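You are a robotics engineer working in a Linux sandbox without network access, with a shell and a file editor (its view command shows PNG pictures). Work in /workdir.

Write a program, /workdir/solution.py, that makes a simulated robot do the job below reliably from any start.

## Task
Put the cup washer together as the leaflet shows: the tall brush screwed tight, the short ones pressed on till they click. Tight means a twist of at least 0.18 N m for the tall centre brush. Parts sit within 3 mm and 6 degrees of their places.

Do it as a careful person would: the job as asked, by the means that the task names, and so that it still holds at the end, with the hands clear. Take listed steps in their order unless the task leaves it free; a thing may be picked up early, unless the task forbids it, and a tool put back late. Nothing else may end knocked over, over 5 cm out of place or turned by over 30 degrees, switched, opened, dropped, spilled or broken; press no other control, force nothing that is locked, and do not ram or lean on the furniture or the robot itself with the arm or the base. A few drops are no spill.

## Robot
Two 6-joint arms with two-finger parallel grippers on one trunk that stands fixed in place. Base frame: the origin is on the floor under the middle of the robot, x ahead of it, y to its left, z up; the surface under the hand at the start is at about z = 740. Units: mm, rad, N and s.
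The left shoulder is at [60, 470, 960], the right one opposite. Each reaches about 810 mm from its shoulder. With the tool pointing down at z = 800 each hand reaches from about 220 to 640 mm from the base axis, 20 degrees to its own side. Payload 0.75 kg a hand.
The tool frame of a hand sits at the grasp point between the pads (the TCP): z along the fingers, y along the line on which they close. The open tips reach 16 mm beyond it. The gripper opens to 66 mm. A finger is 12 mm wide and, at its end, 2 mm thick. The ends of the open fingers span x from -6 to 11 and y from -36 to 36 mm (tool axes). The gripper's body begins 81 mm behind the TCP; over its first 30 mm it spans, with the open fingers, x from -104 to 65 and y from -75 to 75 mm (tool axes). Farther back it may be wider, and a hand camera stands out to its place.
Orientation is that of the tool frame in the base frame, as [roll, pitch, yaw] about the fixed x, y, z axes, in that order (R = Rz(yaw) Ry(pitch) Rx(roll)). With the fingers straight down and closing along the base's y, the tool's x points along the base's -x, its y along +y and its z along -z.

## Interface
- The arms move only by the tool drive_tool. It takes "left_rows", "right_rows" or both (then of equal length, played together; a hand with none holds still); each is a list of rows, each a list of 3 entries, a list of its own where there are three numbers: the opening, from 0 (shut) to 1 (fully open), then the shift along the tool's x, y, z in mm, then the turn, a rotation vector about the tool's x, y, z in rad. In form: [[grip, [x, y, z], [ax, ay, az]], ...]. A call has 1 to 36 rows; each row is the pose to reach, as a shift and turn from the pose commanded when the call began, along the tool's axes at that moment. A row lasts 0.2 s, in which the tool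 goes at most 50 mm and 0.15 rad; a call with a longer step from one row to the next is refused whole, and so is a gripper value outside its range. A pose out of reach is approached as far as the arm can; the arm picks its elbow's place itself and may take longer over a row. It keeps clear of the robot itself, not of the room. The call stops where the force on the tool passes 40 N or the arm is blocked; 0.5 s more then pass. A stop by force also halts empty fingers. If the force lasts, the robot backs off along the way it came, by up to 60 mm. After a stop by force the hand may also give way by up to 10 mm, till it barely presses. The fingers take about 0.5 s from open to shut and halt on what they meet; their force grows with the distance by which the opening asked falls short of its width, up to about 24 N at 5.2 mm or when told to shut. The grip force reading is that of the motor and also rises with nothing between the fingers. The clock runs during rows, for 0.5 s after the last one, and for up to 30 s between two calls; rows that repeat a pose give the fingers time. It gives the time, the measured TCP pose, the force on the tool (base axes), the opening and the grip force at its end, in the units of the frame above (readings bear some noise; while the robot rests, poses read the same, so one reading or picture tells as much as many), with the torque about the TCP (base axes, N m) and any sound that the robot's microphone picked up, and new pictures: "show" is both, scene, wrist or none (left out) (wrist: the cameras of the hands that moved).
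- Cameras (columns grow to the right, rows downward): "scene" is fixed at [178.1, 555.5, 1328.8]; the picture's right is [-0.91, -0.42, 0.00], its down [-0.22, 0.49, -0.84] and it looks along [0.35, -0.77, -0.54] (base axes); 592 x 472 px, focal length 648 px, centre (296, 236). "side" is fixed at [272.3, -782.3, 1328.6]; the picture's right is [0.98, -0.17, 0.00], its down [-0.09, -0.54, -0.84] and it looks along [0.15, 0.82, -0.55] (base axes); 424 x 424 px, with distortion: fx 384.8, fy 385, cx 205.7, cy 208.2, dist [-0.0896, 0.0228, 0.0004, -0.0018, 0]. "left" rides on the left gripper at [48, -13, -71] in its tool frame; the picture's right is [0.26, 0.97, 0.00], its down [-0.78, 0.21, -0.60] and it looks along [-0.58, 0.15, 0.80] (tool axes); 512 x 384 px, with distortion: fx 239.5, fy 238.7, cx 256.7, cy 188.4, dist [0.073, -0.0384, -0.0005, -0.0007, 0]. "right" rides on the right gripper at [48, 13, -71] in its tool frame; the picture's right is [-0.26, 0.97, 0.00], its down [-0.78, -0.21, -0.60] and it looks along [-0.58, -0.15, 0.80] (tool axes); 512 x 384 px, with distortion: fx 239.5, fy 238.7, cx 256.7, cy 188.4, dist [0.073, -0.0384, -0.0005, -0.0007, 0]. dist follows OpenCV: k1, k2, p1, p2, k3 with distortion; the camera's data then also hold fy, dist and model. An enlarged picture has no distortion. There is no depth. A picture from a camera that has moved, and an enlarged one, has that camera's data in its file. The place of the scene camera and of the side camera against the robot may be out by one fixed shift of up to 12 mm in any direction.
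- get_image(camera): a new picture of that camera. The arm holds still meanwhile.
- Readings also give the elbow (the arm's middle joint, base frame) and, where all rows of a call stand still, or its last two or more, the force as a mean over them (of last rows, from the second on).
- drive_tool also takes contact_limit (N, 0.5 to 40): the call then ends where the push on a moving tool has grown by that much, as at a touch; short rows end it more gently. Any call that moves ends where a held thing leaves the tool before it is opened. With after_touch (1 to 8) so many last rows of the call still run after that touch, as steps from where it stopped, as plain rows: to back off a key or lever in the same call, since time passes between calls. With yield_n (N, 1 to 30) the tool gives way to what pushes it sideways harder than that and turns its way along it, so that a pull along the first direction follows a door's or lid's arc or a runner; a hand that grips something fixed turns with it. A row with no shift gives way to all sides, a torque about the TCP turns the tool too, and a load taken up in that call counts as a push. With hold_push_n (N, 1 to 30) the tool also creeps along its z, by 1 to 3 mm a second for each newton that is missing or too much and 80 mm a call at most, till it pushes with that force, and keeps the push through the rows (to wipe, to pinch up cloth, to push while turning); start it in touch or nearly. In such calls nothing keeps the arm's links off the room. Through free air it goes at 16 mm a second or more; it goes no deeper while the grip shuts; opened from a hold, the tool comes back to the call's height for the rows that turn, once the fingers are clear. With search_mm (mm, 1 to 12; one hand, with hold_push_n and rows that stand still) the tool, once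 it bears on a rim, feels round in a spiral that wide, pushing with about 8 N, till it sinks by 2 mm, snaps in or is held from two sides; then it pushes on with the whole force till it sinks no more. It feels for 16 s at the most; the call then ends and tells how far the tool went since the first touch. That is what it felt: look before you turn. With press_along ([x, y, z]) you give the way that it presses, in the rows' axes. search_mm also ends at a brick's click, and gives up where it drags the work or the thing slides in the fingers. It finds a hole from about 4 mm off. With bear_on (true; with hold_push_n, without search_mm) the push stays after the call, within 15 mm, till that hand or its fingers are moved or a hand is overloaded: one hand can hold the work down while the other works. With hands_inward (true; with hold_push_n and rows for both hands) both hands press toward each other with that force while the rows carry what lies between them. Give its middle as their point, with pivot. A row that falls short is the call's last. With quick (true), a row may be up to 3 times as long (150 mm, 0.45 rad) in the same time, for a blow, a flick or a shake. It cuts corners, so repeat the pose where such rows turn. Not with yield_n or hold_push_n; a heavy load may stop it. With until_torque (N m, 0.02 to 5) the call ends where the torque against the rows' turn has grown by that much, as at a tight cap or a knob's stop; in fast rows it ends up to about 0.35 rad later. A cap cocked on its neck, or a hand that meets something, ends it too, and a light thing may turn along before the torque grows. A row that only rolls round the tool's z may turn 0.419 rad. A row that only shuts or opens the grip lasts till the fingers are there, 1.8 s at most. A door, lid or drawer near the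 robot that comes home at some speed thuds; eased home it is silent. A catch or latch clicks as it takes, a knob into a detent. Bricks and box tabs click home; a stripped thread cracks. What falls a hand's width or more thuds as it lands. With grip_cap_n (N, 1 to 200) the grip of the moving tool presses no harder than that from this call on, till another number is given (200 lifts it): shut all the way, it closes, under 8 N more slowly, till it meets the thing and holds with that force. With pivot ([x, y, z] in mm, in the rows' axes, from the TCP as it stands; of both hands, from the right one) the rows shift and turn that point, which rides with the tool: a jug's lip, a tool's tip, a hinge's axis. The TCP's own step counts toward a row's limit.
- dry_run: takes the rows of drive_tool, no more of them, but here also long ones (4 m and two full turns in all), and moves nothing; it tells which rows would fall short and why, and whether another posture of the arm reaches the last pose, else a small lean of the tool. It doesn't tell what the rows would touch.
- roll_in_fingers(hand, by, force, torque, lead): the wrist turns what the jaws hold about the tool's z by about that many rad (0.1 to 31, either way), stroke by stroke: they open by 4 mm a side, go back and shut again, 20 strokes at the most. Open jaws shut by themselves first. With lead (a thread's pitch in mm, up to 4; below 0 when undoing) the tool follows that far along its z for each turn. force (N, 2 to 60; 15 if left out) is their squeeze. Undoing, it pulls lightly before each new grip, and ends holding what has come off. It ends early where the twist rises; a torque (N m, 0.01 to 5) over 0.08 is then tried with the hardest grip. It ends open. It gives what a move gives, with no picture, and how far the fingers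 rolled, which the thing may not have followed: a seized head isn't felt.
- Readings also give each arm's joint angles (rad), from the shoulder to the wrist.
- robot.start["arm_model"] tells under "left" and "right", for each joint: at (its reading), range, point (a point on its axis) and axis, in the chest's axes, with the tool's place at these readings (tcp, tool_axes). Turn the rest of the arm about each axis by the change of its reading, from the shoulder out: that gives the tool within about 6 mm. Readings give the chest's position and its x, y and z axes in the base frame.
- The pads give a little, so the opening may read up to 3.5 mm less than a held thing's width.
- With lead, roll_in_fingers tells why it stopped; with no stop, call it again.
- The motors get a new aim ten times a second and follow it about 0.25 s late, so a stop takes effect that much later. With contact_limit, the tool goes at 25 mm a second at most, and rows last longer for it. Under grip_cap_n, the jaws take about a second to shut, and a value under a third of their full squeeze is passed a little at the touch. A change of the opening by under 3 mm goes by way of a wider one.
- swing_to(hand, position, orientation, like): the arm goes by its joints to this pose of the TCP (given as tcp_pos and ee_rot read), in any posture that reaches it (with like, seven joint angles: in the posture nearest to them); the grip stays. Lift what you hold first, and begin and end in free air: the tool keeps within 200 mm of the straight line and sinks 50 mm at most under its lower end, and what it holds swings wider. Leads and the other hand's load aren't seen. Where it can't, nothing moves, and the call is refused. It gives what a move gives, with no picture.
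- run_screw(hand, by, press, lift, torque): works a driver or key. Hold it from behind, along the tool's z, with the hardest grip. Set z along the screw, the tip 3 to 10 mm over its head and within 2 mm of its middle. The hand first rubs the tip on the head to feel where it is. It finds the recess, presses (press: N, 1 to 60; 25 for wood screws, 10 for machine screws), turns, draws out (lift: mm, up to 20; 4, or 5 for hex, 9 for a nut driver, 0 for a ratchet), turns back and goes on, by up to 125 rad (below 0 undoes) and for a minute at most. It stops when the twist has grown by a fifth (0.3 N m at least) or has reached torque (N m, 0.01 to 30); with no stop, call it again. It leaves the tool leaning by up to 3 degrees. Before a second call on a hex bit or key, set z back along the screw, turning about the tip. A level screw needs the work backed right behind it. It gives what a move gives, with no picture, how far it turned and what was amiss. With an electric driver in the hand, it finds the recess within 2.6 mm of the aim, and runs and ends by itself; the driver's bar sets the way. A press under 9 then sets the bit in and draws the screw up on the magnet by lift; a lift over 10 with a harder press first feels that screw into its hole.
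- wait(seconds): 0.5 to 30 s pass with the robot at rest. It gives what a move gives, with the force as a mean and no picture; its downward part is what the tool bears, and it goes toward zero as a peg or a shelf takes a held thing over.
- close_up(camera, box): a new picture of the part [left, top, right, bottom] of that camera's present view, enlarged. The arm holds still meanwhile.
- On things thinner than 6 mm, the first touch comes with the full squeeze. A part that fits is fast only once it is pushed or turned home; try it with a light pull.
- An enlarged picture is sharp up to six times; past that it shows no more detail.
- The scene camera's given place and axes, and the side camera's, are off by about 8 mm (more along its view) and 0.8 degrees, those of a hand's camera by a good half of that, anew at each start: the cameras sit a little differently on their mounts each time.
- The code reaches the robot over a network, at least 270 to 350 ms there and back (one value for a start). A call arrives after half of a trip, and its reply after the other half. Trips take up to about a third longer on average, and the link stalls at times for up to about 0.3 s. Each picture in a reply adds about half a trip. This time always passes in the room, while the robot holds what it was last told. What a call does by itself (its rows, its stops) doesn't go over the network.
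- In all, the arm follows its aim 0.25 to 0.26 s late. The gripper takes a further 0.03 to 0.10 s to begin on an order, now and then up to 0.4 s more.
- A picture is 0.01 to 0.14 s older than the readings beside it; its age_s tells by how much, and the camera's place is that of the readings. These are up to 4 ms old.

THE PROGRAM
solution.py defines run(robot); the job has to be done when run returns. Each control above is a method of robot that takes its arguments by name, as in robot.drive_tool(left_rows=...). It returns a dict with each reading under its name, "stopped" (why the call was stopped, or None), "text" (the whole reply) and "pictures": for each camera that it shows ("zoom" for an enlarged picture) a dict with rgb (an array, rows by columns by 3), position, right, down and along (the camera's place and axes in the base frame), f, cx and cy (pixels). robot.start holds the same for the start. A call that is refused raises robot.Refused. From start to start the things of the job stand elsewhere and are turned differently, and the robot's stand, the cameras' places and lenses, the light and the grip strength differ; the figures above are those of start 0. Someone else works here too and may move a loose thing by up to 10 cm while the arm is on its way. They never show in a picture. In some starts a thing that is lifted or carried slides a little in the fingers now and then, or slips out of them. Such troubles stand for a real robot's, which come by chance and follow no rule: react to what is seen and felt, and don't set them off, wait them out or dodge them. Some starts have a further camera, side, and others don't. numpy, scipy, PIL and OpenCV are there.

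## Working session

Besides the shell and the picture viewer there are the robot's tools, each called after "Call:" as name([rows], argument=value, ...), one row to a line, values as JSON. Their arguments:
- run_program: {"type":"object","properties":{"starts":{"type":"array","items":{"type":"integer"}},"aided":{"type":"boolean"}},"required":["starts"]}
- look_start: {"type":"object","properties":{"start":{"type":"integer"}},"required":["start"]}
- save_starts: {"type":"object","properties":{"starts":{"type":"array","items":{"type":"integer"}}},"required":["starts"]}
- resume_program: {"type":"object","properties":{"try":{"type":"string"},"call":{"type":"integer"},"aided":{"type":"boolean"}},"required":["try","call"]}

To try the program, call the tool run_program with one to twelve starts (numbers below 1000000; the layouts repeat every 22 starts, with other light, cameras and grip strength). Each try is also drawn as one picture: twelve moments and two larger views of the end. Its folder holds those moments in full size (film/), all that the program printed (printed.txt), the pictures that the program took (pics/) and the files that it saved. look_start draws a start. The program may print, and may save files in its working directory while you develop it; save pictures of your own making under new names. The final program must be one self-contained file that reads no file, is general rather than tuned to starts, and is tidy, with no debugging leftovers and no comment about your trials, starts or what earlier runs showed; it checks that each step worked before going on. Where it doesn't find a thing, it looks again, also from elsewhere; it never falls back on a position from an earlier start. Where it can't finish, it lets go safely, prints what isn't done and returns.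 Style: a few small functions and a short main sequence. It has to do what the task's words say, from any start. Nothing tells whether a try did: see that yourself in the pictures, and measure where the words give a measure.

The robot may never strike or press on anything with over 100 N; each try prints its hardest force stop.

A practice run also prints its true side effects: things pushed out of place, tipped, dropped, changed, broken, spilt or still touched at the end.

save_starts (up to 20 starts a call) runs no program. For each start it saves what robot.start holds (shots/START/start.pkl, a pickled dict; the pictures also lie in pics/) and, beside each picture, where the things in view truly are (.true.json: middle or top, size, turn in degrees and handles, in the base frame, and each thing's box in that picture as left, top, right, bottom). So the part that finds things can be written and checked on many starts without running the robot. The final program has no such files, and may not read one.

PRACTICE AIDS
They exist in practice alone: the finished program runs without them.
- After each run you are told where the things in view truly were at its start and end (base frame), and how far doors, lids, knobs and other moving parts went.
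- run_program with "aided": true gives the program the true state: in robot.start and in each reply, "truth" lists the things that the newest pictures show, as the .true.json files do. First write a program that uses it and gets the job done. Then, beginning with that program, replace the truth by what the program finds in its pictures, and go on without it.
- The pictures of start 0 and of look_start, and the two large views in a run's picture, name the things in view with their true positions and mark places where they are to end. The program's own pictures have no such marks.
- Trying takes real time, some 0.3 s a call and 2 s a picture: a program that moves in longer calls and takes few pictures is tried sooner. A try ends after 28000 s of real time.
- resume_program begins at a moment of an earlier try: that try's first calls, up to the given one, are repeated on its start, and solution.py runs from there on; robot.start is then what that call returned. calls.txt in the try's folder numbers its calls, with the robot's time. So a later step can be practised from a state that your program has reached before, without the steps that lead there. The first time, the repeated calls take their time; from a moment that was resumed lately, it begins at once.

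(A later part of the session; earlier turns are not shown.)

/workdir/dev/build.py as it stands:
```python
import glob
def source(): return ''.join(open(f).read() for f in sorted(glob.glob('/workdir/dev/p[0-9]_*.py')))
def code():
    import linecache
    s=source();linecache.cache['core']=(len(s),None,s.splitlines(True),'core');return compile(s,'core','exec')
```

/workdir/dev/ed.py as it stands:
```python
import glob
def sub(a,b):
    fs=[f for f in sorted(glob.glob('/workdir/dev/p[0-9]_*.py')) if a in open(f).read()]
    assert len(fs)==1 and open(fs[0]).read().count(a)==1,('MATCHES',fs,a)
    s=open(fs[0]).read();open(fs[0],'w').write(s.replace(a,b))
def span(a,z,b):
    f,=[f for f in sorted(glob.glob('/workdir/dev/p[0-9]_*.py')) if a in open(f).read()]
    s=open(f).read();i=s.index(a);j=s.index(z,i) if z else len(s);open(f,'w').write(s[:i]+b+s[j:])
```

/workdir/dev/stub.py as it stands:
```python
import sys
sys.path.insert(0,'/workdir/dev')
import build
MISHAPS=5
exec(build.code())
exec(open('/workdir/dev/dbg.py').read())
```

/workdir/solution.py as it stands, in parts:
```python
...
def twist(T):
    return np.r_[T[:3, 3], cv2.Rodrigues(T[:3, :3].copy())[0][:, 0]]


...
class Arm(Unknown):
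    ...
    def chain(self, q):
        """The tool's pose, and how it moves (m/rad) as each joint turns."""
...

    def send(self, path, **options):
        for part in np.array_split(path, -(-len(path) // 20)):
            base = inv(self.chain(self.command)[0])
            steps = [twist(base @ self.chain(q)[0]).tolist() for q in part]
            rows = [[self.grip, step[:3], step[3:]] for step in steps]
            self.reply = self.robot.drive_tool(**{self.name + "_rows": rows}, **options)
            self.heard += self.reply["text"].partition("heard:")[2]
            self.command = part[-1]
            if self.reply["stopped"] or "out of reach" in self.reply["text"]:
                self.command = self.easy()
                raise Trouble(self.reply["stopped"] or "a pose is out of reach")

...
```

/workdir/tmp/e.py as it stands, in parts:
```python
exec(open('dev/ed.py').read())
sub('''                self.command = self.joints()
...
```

Call:
run_program(starts=[110,111,112,113,115,117,118,119,120,121,126,128])

```text
start 110: the program ran to its end; ended at 1399 s after 601 calls; force stops 0; side effects: none; picture: runs/021_start110/film.png
truly, at the start (base frame, mm): cup washer foot middle [535.0, -115.0, 759.0], turned -90.0 degrees; splash pan middle [382.0, -254.0, 749.0], turned -83.0 degrees; tie ring middle [358.0, -65.0, 746.0], turned -45.0 degrees; tall centre brush middle [460.0, 60.0, 821.0], turned 90.0 degrees; short side brush middle [318.0, 60.0, 806.0], turned 90.0 degrees; short side brush middle [386.0, 60.0, 806.0], turned 90.0 degrees; short side brush middle [534.0, 60.0, 806.0], turned 90.0 degrees; short side brush middle [592.0, 105.0, 798.0], turned 3.0 degrees; noodle box middle [385.0, -400.0, 757.0], turned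 -2.0 degrees; brush rack middle [460.0, 60.0, 750.0], turned -90.0 degrees; mustard tub middle [535.0, -400.0, 760.0], turned -90.0 degrees; broth pack middle [365.0, -495.0, 772.0], turned -84.0 degrees; kimchi jar middle [500.0, -490.0, 770.0], turned -90.0 degrees; cup washer leaflet middle [745.0, -135.0, 873.0], turned -90.0 degrees
truly, at the end (base frame, mm): cup washer foot middle [351.0, -68.0, 759.0], turned -94.0 degrees; splash pan middle [351.0, -69.0, 765.0], turned 176.0 degrees; tie ring middle [350.0, -69.0, 862.0], turned -4.0 degrees; tall centre brush middle [351.0, -68.0, 833.0], turned 11.0 degrees; short side brush middle [405.0, -72.0, 818.0], turned 14.0 degrees; short side brush middle [347.0, -122.0, 818.0], turned 77.0 degrees; short side brush middle [297.0, -64.0, 818.0], turned 85.0 degrees; short side brush middle [355.0, -15.0, 818.0], turned -40.0 degrees; broth pack middle [365.0, -495.0, 772.0], turned -84.0 degrees; noodle box middle [385.0, -400.0, 757.0], turned -2.0 degrees; kimchi jar middle [500.0, -490.0, 770.0], turned -90.0 degrees; brown carton left bottom flap middle [360.0, -640.0, 748.0], turned to 0.0 degrees (shut 90.0, open 0.0); mustard tub middle [535.0, -400.0, 760.0], turned -90.0 degrees; brown carton left wall middle [450.0, -640.0, 748.0], turned to 2.0 degrees (shut 90.0, open 0.0); brown carton front bottom flap middle [356.0, -675.0, 742.0], turned to 0.0 degrees (shut 90.0, open 0.0); brown carton middle [450.0, -675.0, 742.0], turned -90.0 degrees
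truly, parts that move: brown carton left bottom flap turns from 90 (shut) to 0 (open) degrees: 0 at the start, 0 to 0 on the way, 0 at the end; brown carton left wall turns from 90 (shut) to 0 (open) degrees: 2 at the start, 2 to 2 on the way, 2 at the end; brown carton front bottom flap turns from 90 (shut) to 0 (open) degrees: 0 at the start, 0 to 0 on the way, 0 at the end; brown carton left top flap turns from 90 (shut) to 0 (open) degrees: 0 at the start, 0 to 0 on the way, 0 at the end; brown carton front top flap turns from 90 (shut) to 0 (open) degrees: 0 at the start, 0 to 0 on the way, 0 at the end
The cup washer is put together.

start 111: the program ran to its end; ended at 436 s after 186 calls; force stops 0; side effects: washer foot is still touched; picture: runs/021_start111/film.png
truly, at the start (base frame, mm): cup washer foot middle [535.0, 35.0, 759.0], turned -90.0 degrees; splash pan middle [380.0, -84.0, 749.0], turned -85.0 degrees; tie ring middle [358.0, 85.0, 746.0], turned -45.0 degrees; tall centre brush middle [449.0, 235.0, 821.0], turned 91.0 degrees; short side brush middle [307.0, 233.0, 806.0], turned 91.0 degrees; short side brush middle [375.0, 234.0, 806.0], turned 91.0 degrees; short side brush middle [523.0, 236.0, 806.0], turned 91.0 degrees; short side brush middle [591.0, 237.0, 806.0], turned 91.0 degrees; brush rack middle [449.0, 235.0, 750.0], turned -89.0 degrees; noodle box middle [385.0, -250.0, 757.0], turned -2.0 degrees; broth pack middle [365.0, -345.0, 772.0], turned -84.0 degrees; mustard tub middle [535.0, -250.0, 760.0], turned -90.0 degrees
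truly, at the end (base frame, mm): cup washer foot middle [342.0, 105.0, 759.0], turned -91.0 degrees; splash pan middle [378.0, -84.0, 749.0], turned -85.0 degrees; tie ring middle [539.0, -136.0, 746.0], turned -89.0 degrees; tall centre brush middle [449.0, 235.0, 821.0], turned 91.0 degrees; short side brush middle [307.0, 233.0, 806.0], turned 91.0 degrees; short side brush middle [375.0, 234.0, 806.0], turned 91.0 degrees; short side brush middle [523.0, 236.0, 806.0], turned 91.0 degrees; short side brush middle [591.0, 237.0, 806.0], turned 91.0 degrees; brush rack middle [449.0, 235.0, 750.0], turned -89.0 degrees; noodle box middle [385.0, -250.0, 757.0], turned -2.0 degrees; mustard tub middle [535.0, -250.0, 760.0], turned -90.0 degrees; cup washer leaflet middle [740.0, -14.0, 873.0], turned -92.0 degrees; broth pack middle [365.0, -345.0, 772.0], turned -84.0 degrees
truly, parts that move: brown carton left bottom flap turns from 90 (shut) to 0 (open) degrees: 0 at the start, 0 to 0 on the way, 0 at the end; brown carton front bottom flap turns from 90 (shut) to 0 (open) degrees: 0 at the start, 0 to 0 on the way, 0 at the end; brown carton left wall turns from 90 (shut) to 0 (open) degrees: 2 at the start, 2 to 2 on the way, 2 at the end; brown carton left top flap turns from 90 (shut) to 0 (open) degrees: 0 at the start, 0 to 0 on the way, 0 at the end; brown carton back bottom flap turns from 90 (shut) to 0 (open) degrees: 0 at the start, 0 to 0 on the way, 0 at the end; brown carton front top flap turns from 90 (shut) to 0 (open) degrees: 0 at the start, 0 to 0 on the way, 0 at the end; brown carton back top flap turns from 90 (shut) to 0 (open) degrees: 0 at the start, 0 to 0 on the way, 0 at the end
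Mishap: row 1 steps farther than a row can; nothing moved
Mishap: row 1 steps farther than a row can; nothing moved
Mishap: row 1 steps farther than a row can; nothing moved
Mishap: row 1 steps farther than a row can; nothing moved
Mishap: row 1 steps farther than a row can; nothing moved
Mishap: row 1 steps farther than a row can; nothing moved
Mishap: row 1 steps farther than a row can; nothing moved
Mishap: row 1 steps farther than a row can; nothing moved
Mishap: row 1 steps farther than a row can; nothing moved
Stopped: too many mishaps in one step. Not mounted: splash pan, tall brush, short brush, short brush, short brush, short brush, tie ring

start 112: the program ran to its end; ended at 1309 s after 572 calls; force stops 0; side effects: none; picture: runs/021_start112/film.png
truly, at the start (base frame, mm): cup washer foot middle [485.0, -15.0, 759.0], turned -90.0 degrees; splash pan middle [337.0, -162.0, 749.0], turned -87.0 degrees; tie ring middle [308.0, 35.0, 746.0], turned -45.0 degrees; tall centre brush middle [410.0, 160.0, 821.0], turned 90.0 degrees; short side brush middle [223.0, 168.0, 798.0], turned 101.0 degrees; short side brush middle [335.0, 205.0, 798.0], turned -97.0 degrees; short side brush middle [504.0, 200.0, 798.0], turned -123.0 degrees; short side brush middle [559.0, 113.0, 798.0], turned -93.0 degrees; brush rack middle [410.0, 160.0, 750.0], turned -90.0 degrees; noodle box middle [335.0, -300.0, 757.0], turned -2.0 degrees; mustard tub middle [485.0, -300.0, 760.0], turned -90.0 degrees; cup washer leaflet middle [695.0, -35.0, 873.0], turned -90.0 degrees; broth pack middle [315.0, -395.0, 772.0], turned -84.0 degrees; kimchi jar middle [450.0, -390.0, 770.0], turned -90.0 degrees
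truly, at the end (base frame, mm): cup washer foot middle [352.0, 33.0, 759.0], turned -91.0 degrees; splash pan middle [351.0, 32.0, 765.0], turned -91.0 degrees; tie ring middle [351.0, 33.0, 862.0], turned -1.0 degrees; tall centre brush middle [352.0, 33.0, 833.0], turned 68.0 degrees; short side brush middle [298.0, 35.0, 818.0], turned -81.0 degrees; short side brush middle [351.0, -21.0, 818.0], turned -166.0 degrees; short side brush middle [406.0, 32.0, 818.0], turned -101.0 degrees; short side brush middle [354.0, 87.0, 818.0], turned -145.0 degrees; broth pack middle [315.0, -395.0, 772.0], turned -84.0 degrees; brown carton left bottom flap middle [310.0, -540.0, 748.0], turned to 0.0 degrees (shut 90.0, open 0.0); brown carton left wall middle [400.0, -540.0, 748.0], turned to 2.0 degrees (shut 90.0, open 0.0); kimchi jar middle [450.0, -390.0, 770.0], turned -90.0 degrees; brown carton front bottom flap middle [306.0, -575.0, 742.0], turned to 0.0 degrees (shut 90.0, open 0.0); brown carton middle [400.0, -575.0, 742.0], turned -90.0 degrees; brown carton left top flap middle [490.0, -540.0, 748.0], turned to 0.0 degrees (shut 90.0, open 0.0); noodle box middle [335.0, -300.0, 757.0], turned -2.0 degrees
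truly, parts that move: brown carton left wall turns from 90 (shut) to 0 (open) degrees: 2 at the start, 2 to 2 on the way, 2 at the end; brown carton left bottom flap turns from 90 (shut) to 0 (open) degrees: 0 at the start, 0 to 0 on the way, 0 at the end; brown carton front bottom flap turns from 90 (shut) to 0 (open) degrees: 0 at the start, 0 to 0 on the way, 0 at the end; brown carton left top flap turns from 90 (shut) to 0 (open) degrees: 0 at the start, 0 to 0 on the way, 0 at the end; brown carton front top flap turns from 90 (shut) to 0 (open) degrees: 0 at the start, 0 to 0 on the way, 0 at the end
The cup washer is put together.

start 113: the program ran to its end; ended at 1362 s after 594 calls; force stops 0; side effects: none; picture: runs/021_start113/film.png
truly, at the start (base frame, mm): cup washer foot middle [535.0, -115.0, 759.0], turned -90.0 degrees; splash pan middle [363.0, -245.0, 749.0], turned -79.0 degrees; tie ring middle [358.0, -65.0, 746.0], turned -45.0 degrees; tall centre brush middle [460.0, 60.0, 821.0], turned 90.0 degrees; short side brush middle [288.0, 106.0, 798.0], turned -157.0 degrees; short side brush middle [386.0, 60.0, 806.0], turned 90.0 degrees; short side brush middle [537.0, 40.0, 806.0], turned -122.0 degrees; short side brush middle [592.0, 105.0, 798.0], turned -23.0 degrees; brush rack middle [460.0, 60.0, 750.0], turned -90.0 degrees; noodle box middle [385.0, -400.0, 757.0], turned -2.0 degrees; mustard tub middle [535.0, -400.0, 760.0], turned -90.0 degrees; broth pack middle [365.0, -495.0, 772.0], turned -84.0 degrees
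truly, at the end (base frame, mm): cup washer foot middle [346.0, -67.0, 759.0], turned -93.0 degrees; splash pan middle [346.0, -67.0, 765.0], turned 178.0 degrees; tie ring middle [345.0, -67.0, 862.0], turned -3.0 degrees; tall centre brush middle [346.0, -67.0, 833.0], turned 30.0 degrees; short side brush middle [343.0, -121.0, 818.0], turned 155.0 degrees; short side brush middle [400.0, -69.0, 818.0], turned -166.0 degrees; short side brush middle [292.0, -64.0, 818.0], turned -125.0 degrees; short side brush middle [348.0, -13.0, 818.0], turned -94.0 degrees; broth pack middle [365.0, -495.0, 772.0], turned -84.0 degrees; noodle box middle [385.0, -400.0, 757.0], turned -2.0 degrees; kimchi jar middle [500.0, -490.0, 770.0], turned -90.0 degrees; brown carton left bottom flap middle [360.0, -640.0, 748.0], turned to 0.0 degrees (shut 90.0, open 0.0); mustard tub middle [535.0, -400.0, 760.0], turned -90.0 degrees; brown carton left wall middle [450.0, -640.0, 748.0], turned to 2.0 degrees (shut 90.0, open 0.0); brown carton front bottom flap middle [356.0, -675.0, 742.0], turned to 0.0 degrees (shut 90.0, open 0.0); brown carton middle [450.0, -675.0, 742.0], turned -90.0 degrees
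truly, parts that move: brown carton left bottom flap turns from 90 (shut) to 0 (open) degrees: 0 at the start, 0 to 0 on the way, 0 at the end; brown carton left wall turns from 90 (shut) to 0 (open) degrees: 2 at the start, 2 to 2 on the way, 2 at the end; brown carton front bottom flap turns from 90 (shut) to 0 (open) degrees: 0 at the start, 0 to 0 on the way, 0 at the end; brown carton left top flap turns from 90 (shut) to 0 (open) degrees: 0 at the start, 0 to 0 on the way, 0 at the end; brown carton front top flap turns from 90 (shut) to 0 (open) degrees: 0 at the start, 0 to 0 on the way, 0 at the end
The cup washer is put together.

start 115: the program ran to its end; ended at 1628 s after 675 calls; force stops 0; side effects: none; picture: runs/021_start115/film.png
truly, at the start (base frame, mm): cup washer foot middle [535.0, 35.0, 759.0], turned -90.0 degrees; splash pan middle [363.0, -96.0, 749.0], turned -77.0 degrees; tie ring middle [358.0, 85.0, 746.0], turned -45.0 degrees; tall centre brush middle [460.0, 210.0, 821.0], turned 90.0 degrees; short side brush middle [278.0, 232.0, 798.0], turned 132.0 degrees; short side brush middle [386.0, 210.0, 806.0], turned 90.0 degrees; short side brush middle [529.0, 185.0, 806.0], turned -66.0 degrees; short side brush middle [609.0, 184.0, 806.0], turned 65.0 degrees; brush rack middle [460.0, 210.0, 750.0], turned -90.0 degrees; noodle box middle [385.0, -250.0, 757.0], turned -2.0 degrees; broth pack middle [365.0, -345.0, 772.0], turned -84.0 degrees; mustard tub middle [535.0, -250.0, 760.0], turned -90.0 degrees
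truly, at the end (base frame, mm): cup washer foot middle [392.0, 68.0, 759.0], turned -92.0 degrees; splash pan middle [393.0, 68.0, 765.0], turned 178.0 degrees; tie ring middle [393.0, 68.0, 862.0], turned -2.0 degrees; tall centre brush middle [392.0, 68.0, 833.0], turned 44.0 degrees; short side brush middle [446.0, 66.0, 818.0], turned -54.0 degrees; short side brush middle [391.0, 14.0, 818.0], turned 21.0 degrees; short side brush middle [338.0, 69.0, 818.0], turned -1.0 degrees; short side brush middle [394.0, 122.0, 818.0], turned 61.0 degrees; brown carton left bottom flap middle [360.0, -490.0, 748.0], turned to 0.0 degrees (shut 90.0, open 0.0); brown carton front bottom flap middle [356.0, -525.0, 742.0], turned to 0.0 degrees (shut 90.0, open 0.0); broth pack middle [365.0, -345.0, 772.0], turned -84.0 degrees; brown carton left wall middle [450.0, -490.0, 748.0], turned to 2.0 degrees (shut 90.0, open 0.0); kimchi jar middle [500.0, -340.0, 770.0], turned -90.0 degrees; brown carton left top flap middle [540.0, -490.0, 748.0], turned to 0.0 degrees (shut 90.0, open 0.0); brown carton back bottom flap middle [356.0, -675.0, 751.0], turned to 0.0 degrees (shut 90.0, open 0.0); brown carton front top flap middle [544.0, -525.0, 742.0], turned to 0.0 degrees (shut 90.0, open 0.0)
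truly, parts that move: brown carton left bottom flap turns from 90 (shut) to 0 (open) degrees: 0 at the start, 0 to 0 on the way, 0 at the end; brown carton front bottom flap turns from 90 (shut) to 0 (open) degrees: 0 at the start, 0 to 0 on the way, 0 at the end; brown carton left wall turns from 90 (shut) to 0 (open) degrees: 2 at the start, 2 to 2 on the way, 2 at the end; brown carton left top flap turns from 90 (shut) to 0 (open) degrees: 0 at the start, 0 to 0 on the way, 0 at the end; brown carton back bottom flap turns from 90 (shut) to 0 (open) degrees: 0 at the start, 0 to 0 on the way, 0 at the end; brown carton front top flap turns from 90 (shut) to 0 (open) degrees: 0 at the start, 0 to 0 on the way, 0 at the end; brown carton back top flap turns from 90 (shut) to 0 (open) degrees: 0 at the start, 0 to 0 on the way, 0 at the end
Mishap: the splash pan is not where it should be
The cup washer is put together.

start 117: the program ran to its end; ended at 1571 s after 692 calls; force stops 0; side effects: none; picture: runs/021_start117/film.png
truly, at the start (base frame, mm): cup washer foot middle [485.0, -65.0, 759.0], turned -90.0 degrees; splash pan middle [326.0, -200.0, 749.0], turned -70.0 degrees; tie ring middle [308.0, -15.0, 746.0], turned -45.0 degrees; tall centre brush middle [410.0, 110.0, 821.0], turned 90.0 degrees; short side brush middle [276.0, 136.0, 806.0], turned 27.0 degrees; short side brush middle [336.0, 110.0, 806.0], turned 90.0 degrees; short side brush middle [484.0, 127.0, 806.0], turned -21.0 degrees; short side brush middle [573.0, 26.0, 760.0], turned -165.0 degrees; noodle box middle [335.0, -350.0, 757.0], turned -2.0 degrees; mustard tub middle [485.0, -350.0, 760.0], turned -90.0 degrees; cup washer leaflet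 middle [698.0, -91.0, 873.0], turned -89.0 degrees; brush rack middle [410.0, 110.0, 750.0], turned -90.0 degrees; kimchi jar middle [450.0, -440.0, 770.0], turned -90.0 degrees; broth pack middle [315.0, -445.0, 772.0], turned -84.0 degrees
truly, at the end (base frame, mm): cup washer foot middle [292.0, -11.0, 759.0], turned -91.0 degrees; splash pan middle [292.0, -11.0, 765.0], turned -91.0 degrees; tie ring middle [292.0, -10.0, 862.0], turned -1.0 degrees; tall centre brush middle [292.0, -11.0, 833.0], turned 29.0 degrees; short side brush middle [346.0, -12.0, 818.0], turned 72.0 degrees; short side brush middle [238.0, -10.0, 818.0], turned 134.0 degrees; short side brush middle [291.0, -65.0, 818.0], turned -66.0 degrees; short side brush middle [293.0, 43.0, 818.0], turned -101.0 degrees; broth pack middle [315.0, -445.0, 772.0], turned -84.0 degrees; kimchi jar middle [450.0, -440.0, 770.0], turned -90.0 degrees; brown carton left bottom flap middle [310.0, -590.0, 748.0], turned to 0.0 degrees (shut 90.0, open 0.0); brown carton left wall middle [400.0, -590.0, 748.0], turned to 2.0 degrees (shut 90.0, open 0.0); noodle box middle [335.0, -350.0, 757.0], turned -2.0 degrees; brown carton front bottom flap middle [306.0, -625.0, 742.0], turned to 0.0 degrees (shut 90.0, open 0.0); brown carton middle [400.0, -625.0, 742.0], turned -90.0 degrees; brown carton left top flap middle [490.0, -590.0, 748.0], turned to 0.0 degrees (shut 90.0, open 0.0)
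truly, parts that move: brown carton left wall turns from 90 (shut) to 0 (open) degrees: 2 at the start, 2 to 2 on the way, 2 at the end; brown carton left bottom flap turns from 90 (shut) to 0 (open) degrees: 0 at the start, 0 to 0 on the way, 0 at the end; brown carton front bottom flap turns from 90 (shut) to 0 (open) degrees: 0 at the start, 0 to 0 on the way, 0 at the end; brown carton left top flap turns from 90 (shut) to 0 (open) degrees: 0 at the start, 0 to 0 on the way, 0 at the end; brown carton front top flap turns from 90 (shut) to 0 (open) degrees: 0 at the start, 0 to 0 on the way, 0 at the end
The cup washer is put together.

start 118: the program ran to its end; ended at 1328 s after 592 calls; force stops 0; side effects: none; picture: runs/021_start118/film.png
truly, at the start (base frame, mm): cup washer foot middle [541.0, -41.0, 759.0], turned -94.0 degrees; splash pan middle [366.0, -202.0, 749.0], turned -75.0 degrees; tie ring middle [358.0, -15.0, 746.0], turned -45.0 degrees; tall centre brush middle [460.0, 110.0, 821.0], turned 90.0 degrees; short side brush middle [279.0, 130.0, 798.0], turned -131.0 degrees; short side brush middle [386.0, 110.0, 806.0], turned 90.0 degrees; short side brush middle [534.0, 110.0, 806.0], turned 90.0 degrees; short side brush middle [600.0, 153.0, 798.0], turned 79.0 degrees; brush rack middle [460.0, 110.0, 750.0], turned -90.0 degrees; noodle box middle [385.0, -350.0, 757.0], turned -2.0 degrees; broth pack middle [365.0, -445.0, 772.0], turned -84.0 degrees; mustard tub middle [535.0, -350.0, 760.0], turned -90.0 degrees; kimchi jar middle [500.0, -440.0, 770.0], turned -90.0 degrees
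truly, at the end (base frame, mm): cup washer foot middle [346.0, -13.0, 759.0], turned -96.0 degrees; splash pan middle [346.0, -13.0, 765.0], turned -96.0 degrees; tie ring middle [346.0, -13.0, 862.0], turned -6.0 degrees; tall centre brush middle [346.0, -13.0, 833.0], turned 65.0 degrees; short side brush middle [292.0, -7.0, 818.0], turned -137.0 degrees; short side brush middle [400.0, -18.0, 818.0], turned 128.0 degrees; short side brush middle [341.0, -66.0, 818.0], turned 58.0 degrees; short side brush middle [351.0, 41.0, 818.0], turned 29.0 degrees; broth pack middle [365.0, -445.0, 772.0], turned -84.0 degrees; kimchi jar middle [500.0, -440.0, 770.0], turned -90.0 degrees; brown carton left bottom flap middle [360.0, -590.0, 748.0], turned to 0.0 degrees (shut 90.0, open 0.0); noodle box middle [385.0, -350.0, 757.0], turned -2.0 degrees; brown carton left wall middle [450.0, -590.0, 748.0], turned to 2.0 degrees (shut 90.0, open 0.0); brown carton front bottom flap middle [356.0, -625.0, 742.0], turned to 0.0 degrees (shut 90.0, open 0.0); brown carton middle [450.0, -625.0, 742.0], turned -90.0 degrees; brown carton left top flap middle [540.0, -590.0, 748.0], turned to 0.0 degrees (shut 90.0, open 0.0)
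truly, parts that move: brown carton left bottom flap turns from 90 (shut) to 0 (open) degrees: 0 at the start, 0 to 0 on the way, 0 at the end; brown carton left wall turns from 90 (shut) to 0 (open) degrees: 2 at the start, 2 to 2 on the way, 2 at the end; brown carton front bottom flap turns from 90 (shut) to 0 (open) degrees: 0 at the start, 0 to 0 on the way, 0 at the end; brown carton left top flap turns from 90 (shut) to 0 (open) degrees: 0 at the start, 0 to 0 on the way, 0 at the end; brown carton front top flap turns from 90 (shut) to 0 (open) degrees: 0 at the start, 0 to 0 on the way, 0 at the end
The cup washer is put together.

start 119: the program ran to its end; ended at 2081 s after 855 calls; force stops 0; side effects: none; picture: runs/021_start119/film.png
truly, at the start (base frame, mm): cup washer foot middle [526.0, -33.0, 759.0], turned -92.0 degrees; splash pan middle [375.0, -140.0, 749.0], turned -78.0 degrees; tie ring middle [348.0, 40.0, 746.0], turned -1.0 degrees; tall centre brush middle [499.0, 172.0, 821.0], turned 94.0 degrees; short side brush middle [292.0, 200.0, 798.0], turned -67.0 degrees; short side brush middle [401.0, 180.0, 806.0], turned -41.0 degrees; short side brush middle [515.0, 94.0, 798.0], turned 173.0 degrees; short side brush middle [713.0, 179.0, 798.0], turned 48.0 degrees; brush rack middle [460.0, 160.0, 750.0], turned -90.0 degrees; noodle box middle [385.0, -300.0, 757.0], turned -2.0 degrees; mustard tub middle [535.0, -300.0, 760.0], turned -90.0 degrees; broth pack middle [365.0, -395.0, 772.0], turned -84.0 degrees; kimchi jar middle [500.0, -390.0, 770.0], turned -90.0 degrees; cup washer leaflet middle [729.0, -108.0, 873.0], turned -91.0 degrees
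truly, at the end (base frame, mm): cup washer foot middle [376.0, 32.0, 759.0], turned -106.0 degrees; splash pan middle [376.0, 32.0, 765.0], turned -16.0 degrees; tie ring middle [377.0, 31.0, 862.0], turned -106.0 degrees; tall centre brush middle [376.0, 32.0, 833.0], turned 10.0 degrees; short side brush middle [428.0, 18.0, 818.0], turned 136.0 degrees; short side brush middle [361.0, -19.0, 818.0], turned -102.0 degrees; short side brush middle [391.0, 84.0, 818.0], turned 152.0 degrees; short side brush middle [324.0, 47.0, 818.0], turned -32.0 degrees; broth pack middle [365.0, -395.0, 772.0], turned -84.0 degrees; brown carton left bottom flap middle [360.0, -540.0, 748.0], turned to 0.0 degrees (shut 90.0, open 0.0); brown carton left wall middle [450.0, -540.0, 748.0], turned to 2.0 degrees (shut 90.0, open 0.0); brown carton front bottom flap middle [356.0, -575.0, 742.0], turned to 0.0 degrees (shut 90.0, open 0.0); kimchi jar middle [500.0, -390.0, 770.0], turned -90.0 degrees; brown carton middle [450.0, -575.0, 742.0], turned -90.0 degrees; noodle box middle [385.0, -300.0, 757.0], turned -2.0 degrees; brown carton left top flap middle [540.0, -540.0, 748.0], turned to 0.0 degrees (shut 90.0, open 0.0)
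truly, parts that move: brown carton left bottom flap turns from 90 (shut) to 0 (open) degrees: 0 at the start, 0 to 0 on the way, 0 at the end; brown carton left wall turns from 90 (shut) to 0 (open) degrees: 2 at the start, 2 to 2 on the way, 2 at the end; brown carton front bottom flap turns from 90 (shut) to 0 (open) degrees: 0 at the start, 0 to 0 on the way, 0 at the end; brown carton left top flap turns from 90 (shut) to 0 (open) degrees: 0 at the start, 0 to 0 on the way, 0 at the end; brown carton front top flap turns from 90 (shut) to 0 (open) degrees: 0 at the start, 0 to 0 on the way, 0 at the end
Mishap: the tie ring is not where it should be
Mishap: the foot is not where it should be
The cup washer is put together.

start 120: the program ran to its end; ended at 1352 s after 587 calls; force stops 0; side effects: none; picture: runs/021_start120/film.png
truly, at the start (base frame, mm): cup washer foot middle [535.0, -115.0, 759.0], turned -90.0 degrees; splash pan middle [330.0, -273.0, 749.0], turned -1.0 degrees; tie ring middle [358.0, -65.0, 746.0], turned -45.0 degrees; tall centre brush middle [460.0, 60.0, 821.0], turned 90.0 degrees; short side brush middle [318.0, 60.0, 806.0], turned 90.0 degrees; short side brush middle [386.0, 60.0, 806.0], turned 90.0 degrees; short side brush middle [531.0, 104.0, 798.0], turned -60.0 degrees; short side brush middle [526.0, 7.0, 798.0], turned -16.0 degrees; brush rack middle [460.0, 60.0, 750.0], turned -90.0 degrees; noodle box middle [385.0, -400.0, 757.0], turned -2.0 degrees; mustard tub middle [535.0, -400.0, 760.0], turned -90.0 degrees; broth pack middle [365.0, -495.0, 772.0], turned -84.0 degrees
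truly, at the end (base frame, mm): cup washer foot middle [351.0, -64.0, 759.0], turned -93.0 degrees; splash pan middle [350.0, -65.0, 765.0], turned -93.0 degrees; tie ring middle [352.0, -64.0, 862.0], turned 177.0 degrees; tall centre brush middle [351.0, -64.0, 833.0], turned 30.0 degrees; short side brush middle [405.0, -67.0, 818.0], turned 20.0 degrees; short side brush middle [348.0, -118.0, 818.0], turned 93.0 degrees; short side brush middle [297.0, -62.0, 818.0], turned -40.0 degrees; short side brush middle [353.0, -10.0, 818.0], turned -39.0 degrees; broth pack middle [365.0, -495.0, 772.0], turned -84.0 degrees; noodle box middle [385.0, -400.0, 757.0], turned -2.0 degrees; kimchi jar middle [500.0, -490.0, 770.0], turned -90.0 degrees; brown carton left bottom flap middle [360.0, -640.0, 748.0], turned to 0.0 degrees (shut 90.0, open 0.0); brown carton left wall middle [450.0, -640.0, 748.0], turned to 2.0 degrees (shut 90.0, open 0.0); mustard tub middle [535.0, -400.0, 760.0], turned -90.0 degrees; brown carton front bottom flap middle [356.0, -675.0, 742.0], turned to 0.0 degrees (shut 90.0, open 0.0); brown carton middle [450.0, -675.0, 742.0], turned -90.0 degrees
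truly, parts that move: brown carton left bottom flap turns from 90 (shut) to 0 (open) degrees: 0 at the start, 0 to 0 on the way, 0 at the end; brown carton left wall turns from 90 (shut) to 0 (open) degrees: 2 at the start, 2 to 2 on the way, 2 at the end; brown carton front bottom flap turns from 90 (shut) to 0 (open) degrees: 0 at the start, 0 to 0 on the way, 0 at the end; brown carton left top flap turns from 90 (shut) to 0 (open) degrees: 0 at the start, 0 to 0 on the way, 0 at the end; brown carton front top flap turns from 90 (shut) to 0 (open) degrees: 0 at the start, 0 to 0 on the way, 0 at the end
The cup washer is put together.

start 121: the program ran to its end; ended at 1461 s after 656 calls; force stops 0; side effects: none; picture: runs/021_start121/film.png
truly, at the start (base frame, mm): cup washer foot middle [535.0, -115.0, 759.0], turned -90.0 degrees; splash pan middle [383.0, -250.0, 749.0], turned -77.0 degrees; tie ring middle [358.0, -65.0, 746.0], turned -45.0 degrees; tall centre brush middle [460.0, 60.0, 821.0], turned 90.0 degrees; short side brush middle [293.0, 105.0, 798.0], turned 158.0 degrees; short side brush middle [386.0, 60.0, 806.0], turned 90.0 degrees; short side brush middle [544.0, -21.0, 772.0], turned 36.0 degrees; short side brush middle [613.0, 74.0, 806.0], turned 75.0 degrees; noodle box middle [385.0, -400.0, 757.0], turned -2.0 degrees; mustard tub middle [535.0, -400.0, 760.0], turned -90.0 degrees; broth pack middle [365.0, -495.0, 772.0], turned -84.0 degrees; kimchi jar middle [500.0, -490.0, 770.0], turned -90.0 degrees; brush rack middle [460.0, 60.0, 750.0], turned -90.0 degrees; cup washer leaflet middle [745.0, -135.0, 873.0], turned -90.0 degrees
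truly, at the end (base frame, mm): cup washer foot middle [347.0, -65.0, 759.0], turned -91.0 degrees; splash pan middle [348.0, -65.0, 765.0], turned 179.0 degrees; tie ring middle [348.0, -65.0, 862.0], turned -91.0 degrees; tall centre brush middle [347.0, -65.0, 833.0], turned 48.0 degrees; short side brush middle [293.0, -64.0, 818.0], turned 1.0 degrees; short side brush middle [347.0, -119.0, 818.0], turned 89.0 degrees; short side brush middle [401.0, -66.0, 818.0], turned 149.0 degrees; short side brush middle [348.0, -11.0, 818.0], turned 30.0 degrees; broth pack middle [365.0, -495.0, 772.0], turned -84.0 degrees; noodle box middle [385.0, -400.0, 757.0], turned -2.0 degrees; kimchi jar middle [500.0, -490.0, 770.0], turned -90.0 degrees; brown carton left bottom flap middle [360.0, -640.0, 748.0], turned to 0.0 degrees (shut 90.0, open 0.0); mustard tub middle [535.0, -400.0, 760.0], turned -90.0 degrees; brown carton left wall middle [450.0, -640.0, 748.0], turned to 2.0 degrees (shut 90.0, open 0.0); brown carton front bottom flap middle [356.0, -675.0, 742.0], turned to 0.0 degrees (shut 90.0, open 0.0); brown carton middle [450.0, -675.0, 742.0], turned -90.0 degrees
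truly, parts that move: brown carton left bottom flap turns from 90 (shut) to 0 (open) degrees: 0 at the start, 0 to 0 on the way, 0 at the end; brown carton left wall turns from 90 (shut) to 0 (open) degrees: 2 at the start, 2 to 2 on the way, 2 at the end; brown carton left top flap turns from 90 (shut) to 0 (open) degrees: 0 at the start, 0 to 0 on the way, 0 at the end; brown carton front bottom flap turns from 90 (shut) to 0 (open) degrees: 0 at the start, 0 to 0 on the way, 0 at the end; brown carton front top flap turns from 90 (shut) to 0 (open) degrees: 0 at the start, 0 to 0 on the way, 0 at the end
The cup washer is put together.

start 126: the program ran to its end; ended at 1328 s after 581 calls; force stops 0; side effects: none; picture: runs/021_start126/film.png
truly, at the start (base frame, mm): cup washer foot middle [547.0, 26.0, 759.0], turned -90.0 degrees; splash pan middle [446.0, -162.0, 749.0], turned -77.0 degrees; tie ring middle [358.0, 35.0, 746.0], turned -45.0 degrees; tall centre brush middle [460.0, 160.0, 821.0], turned 90.0 degrees; short side brush middle [288.0, 209.0, 798.0], turned 91.0 degrees; short side brush middle [386.0, 203.0, 798.0], turned 124.0 degrees; short side brush middle [534.0, 160.0, 806.0], turned 90.0 degrees; short side brush middle [605.0, 200.0, 798.0], turned 27.0 degrees; brush rack middle [460.0, 160.0, 750.0], turned -90.0 degrees; noodle box middle [385.0, -300.0, 757.0], turned -2.0 degrees
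truly, at the end (base frame, mm): cup washer foot middle [355.0, 32.0, 759.0], turned -92.0 degrees; splash pan middle [355.0, 31.0, 765.0], turned -92.0 degrees; tie ring middle [356.0, 32.0, 862.0], turned -2.0 degrees; tall centre brush middle [355.0, 32.0, 833.0], turned 44.0 degrees; short side brush middle [409.0, 29.0, 818.0], turned 112.0 degrees; short side brush middle [353.0, -22.0, 818.0], turned 77.0 degrees; short side brush middle [301.0, 34.0, 818.0], turned 110.0 degrees; short side brush middle [357.0, 86.0, 818.0], turned -19.0 degrees; broth pack middle [365.0, -395.0, 772.0], turned -84.0 degrees; brown carton left bottom flap middle [360.0, -540.0, 748.0], turned to 0.0 degrees (shut 90.0, open 0.0); brown carton left wall middle [450.0, -540.0, 748.0], turned to 2.0 degrees (shut 90.0, open 0.0); brown carton front bottom flap middle [356.0, -575.0, 742.0], turned to 0.0 degrees (shut 90.0, open 0.0); kimchi jar middle [500.0, -390.0, 770.0], turned -90.0 degrees; brown carton middle [450.0, -575.0, 742.0], turned -90.0 degrees; noodle box middle [385.0, -300.0, 757.0], turned -2.0 degrees; brown carton left top flap middle [540.0, -540.0, 748.0], turned to 0.0 degrees (shut 90.0, open 0.0)
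truly, parts that move: brown carton left bottom flap turns from 90 (shut) to 0 (open) degrees: 0 at the start, 0 to 0 on the way, 0 at the end; brown carton left wall turns from 90 (shut) to 0 (open) degrees: 2 at the start, 2 to 2 on the way, 2 at the end; brown carton front bottom flap turns from 90 (shut) to 0 (open) degrees: 0 at the start, 0 to 0 on the way, 0 at the end; brown carton left top flap turns from 90 (shut) to 0 (open) degrees: 0 at the start, 0 to 0 on the way, 0 at the end; brown carton front top flap turns from 90 (shut) to 0 (open) degrees: 0 at the start, 0 to 0 on the way, 0 at the end
The cup washer is put together.

start 128: the program ran to its end; ended at 1374 s after 602 calls; force stops 0; side effects: none; picture: runs/021_start128/film.png
truly, at the start (base frame, mm): cup washer foot middle [585.0, 35.0, 759.0], turned -90.0 degrees; splash pan middle [425.0, -90.0, 749.0], turned -78.0 degrees; tie ring middle [408.0, 85.0, 746.0], turned -45.0 degrees; tall centre brush middle [510.0, 210.0, 821.0], turned 90.0 degrees; short side brush middle [343.0, 257.0, 798.0], turned 43.0 degrees; short side brush middle [436.0, 210.0, 806.0], turned 90.0 degrees; short side brush middle [576.0, 236.0, 806.0], turned 175.0 degrees; short side brush middle [664.0, 225.0, 806.0], turned 89.0 degrees; brush rack middle [510.0, 210.0, 750.0], turned -90.0 degrees; noodle box middle [435.0, -250.0, 757.0], turned -2.0 degrees; broth pack middle [415.0, -345.0, 772.0], turned -84.0 degrees
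truly, at the end (base frame, mm): cup washer foot middle [406.0, 82.0, 759.0], turned -99.0 degrees; splash pan middle [406.0, 82.0, 765.0], turned -98.0 degrees; tie ring middle [406.0, 81.0, 862.0], turned 81.0 degrees; tall centre brush middle [406.0, 82.0, 833.0], turned 39.0 degrees; short side brush middle [414.0, 135.0, 818.0], turned -11.0 degrees; short side brush middle [398.0, 28.0, 818.0], turned 14.0 degrees; short side brush middle [459.0, 74.0, 818.0], turned -172.0 degrees; short side brush middle [352.0, 90.0, 818.0], turned 58.0 degrees; brown carton left bottom flap middle [410.0, -490.0, 748.0], turned to 0.0 degrees (shut 90.0, open 0.0); brown carton front bottom flap middle [406.0, -525.0, 742.0], turned to 0.0 degrees (shut 90.0, open 0.0); broth pack middle [415.0, -345.0, 772.0], turned -84.0 degrees; brown carton left wall middle [500.0, -490.0, 748.0], turned to 2.0 degrees (shut 90.0, open 0.0); brown carton back bottom flap middle [406.0, -675.0, 751.0], turned to 0.0 degrees (shut 90.0, open 0.0); kimchi jar middle [550.0, -340.0, 770.0], turned -90.0 degrees; brown carton back wall middle [500.0, -675.0, 751.0], turned to 178.0 degrees (shut 90.0, open 0.0); brown carton left top flap middle [590.0, -490.0, 748.0], turned to 0.0 degrees (shut 90.0, open 0.0)
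truly, parts that move: brown carton left bottom flap turns from 90 (shut) to 0 (open) degrees: 0 at the start, 0 to 0 on the way, 0 at the end; brown carton front bottom flap turns from 90 (shut) to 0 (open) degrees: 0 at the start, 0 to 0 on the way, 0 at the end; brown carton left wall turns from 90 (shut) to 0 (open) degrees: 2 at the start, 2 to 2 on the way, 2 at the end; brown carton back bottom flap turns from 90 (shut) to 0 (open) degrees: 0 at the start, 0 to 0 on the way, 0 at the end; brown carton left top flap turns from 90 (shut) to 0 (open) degrees: 0 at the start, 0 to 0 on the way, 0 at the end; brown carton back wall turns from 90 (shut) to 0 (open) degrees: 178 at the start, 178 to 178 on the way, 178 at the end; brown carton front top flap turns from 90 (shut) to 0 (open) degrees: 0 at the start, 0 to 0 on the way, 0 at the end
The cup washer is put together.
```

```bash
cd /workdir; sed -n '1,3p;136,200p' runs/021_start111/calls.txt | cut -c1-200; ls runs/021_start111 runs/021_start111/pics | tail -8
```

```text
1 1.8 s swing_to
2 4.1 s swing_to
3 5.7 s drive_tool
136 361.4 s drive_tool
137 364.5 s drive_tool
138 364.8 s close_up
139 367.0 s drive_tool
140 367.3 s close_up
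141 369.9 s drive_tool
142 372.1 s drive_tool
143 374.0 s drive_tool
144 375.6 s drive_tool
145 376.7 s drive_tool
146 378.1 s drive_tool
147 379.8 s drive_tool
148 381.6 s drive_tool
149 384.0 s drive_tool
150 386.5 s drive_tool
151 388.5 s drive_tool
152 390.5 s drive_tool
153 392.3 s drive_tool
154 394.4 s drive_tool
155 396.0 s drive_tool
156 397.9 s drive_tool
157 399.9 s drive_tool
158 402.0 s drive_tool
159 404.1 s drive_tool
160 406.1 s drive_tool
161 408.2 s drive_tool
162 410.0 s drive_tool
163 411.9 s drive_tool
164 413.8 s drive_tool
165 415.7 s drive_tool
166 417.7 s drive_tool
167 419.6 s drive_tool
168 421.6 s drive_tool
169 423.5 s drive_tool
170 425.4 s drive_tool
171 427.2 s drive_tool
172 429.5 s drive_tool
173 431.5 s drive_tool
162_zoom.json
162_zoom.png
165_zoom.json
165_zoom.png
171_zoom.json
171_zoom.png
173_zoom.json
173_zoom.png
```

View /workdir/runs/021_start111/film.png

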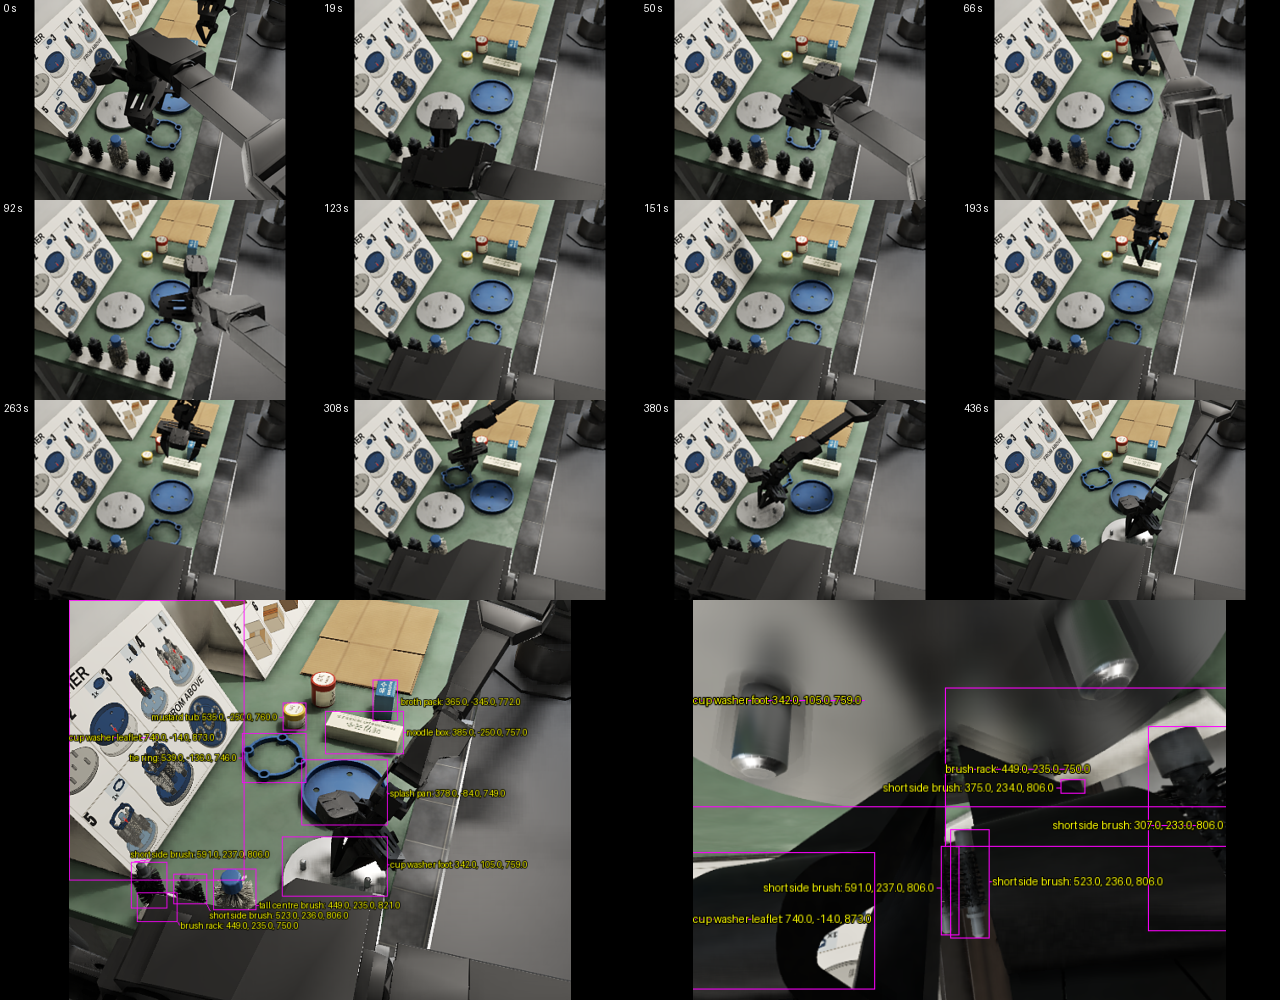

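```bash
cd /workdir && python - <<'E'
exec(open('dev/ed.py').read())
sub('''    def send(self, path, **options):
''','''    def between(self, first, last):
        """Postures after one up to another, each within a row's length of the one before."""
        step = twist(inv(self.chain(first)[0]) @ self.chain(last)[0])
        return np.linspace(first, last, 2 + int(max(norm(step[:3]) / 47, norm(step[3:]) / .142)))[1:]

    def send(self, path, **options):
        path = np.vstack(list(map(self.between, [self.command, *path], path)))
''')
E
cp dev/stub.py solution.py; python -c "
import sys;sys.path.insert(0,'dev');import build;s=build.source();open('dev/v022.py','w').write(s);exec(s)"
```

```text
(no output)
```

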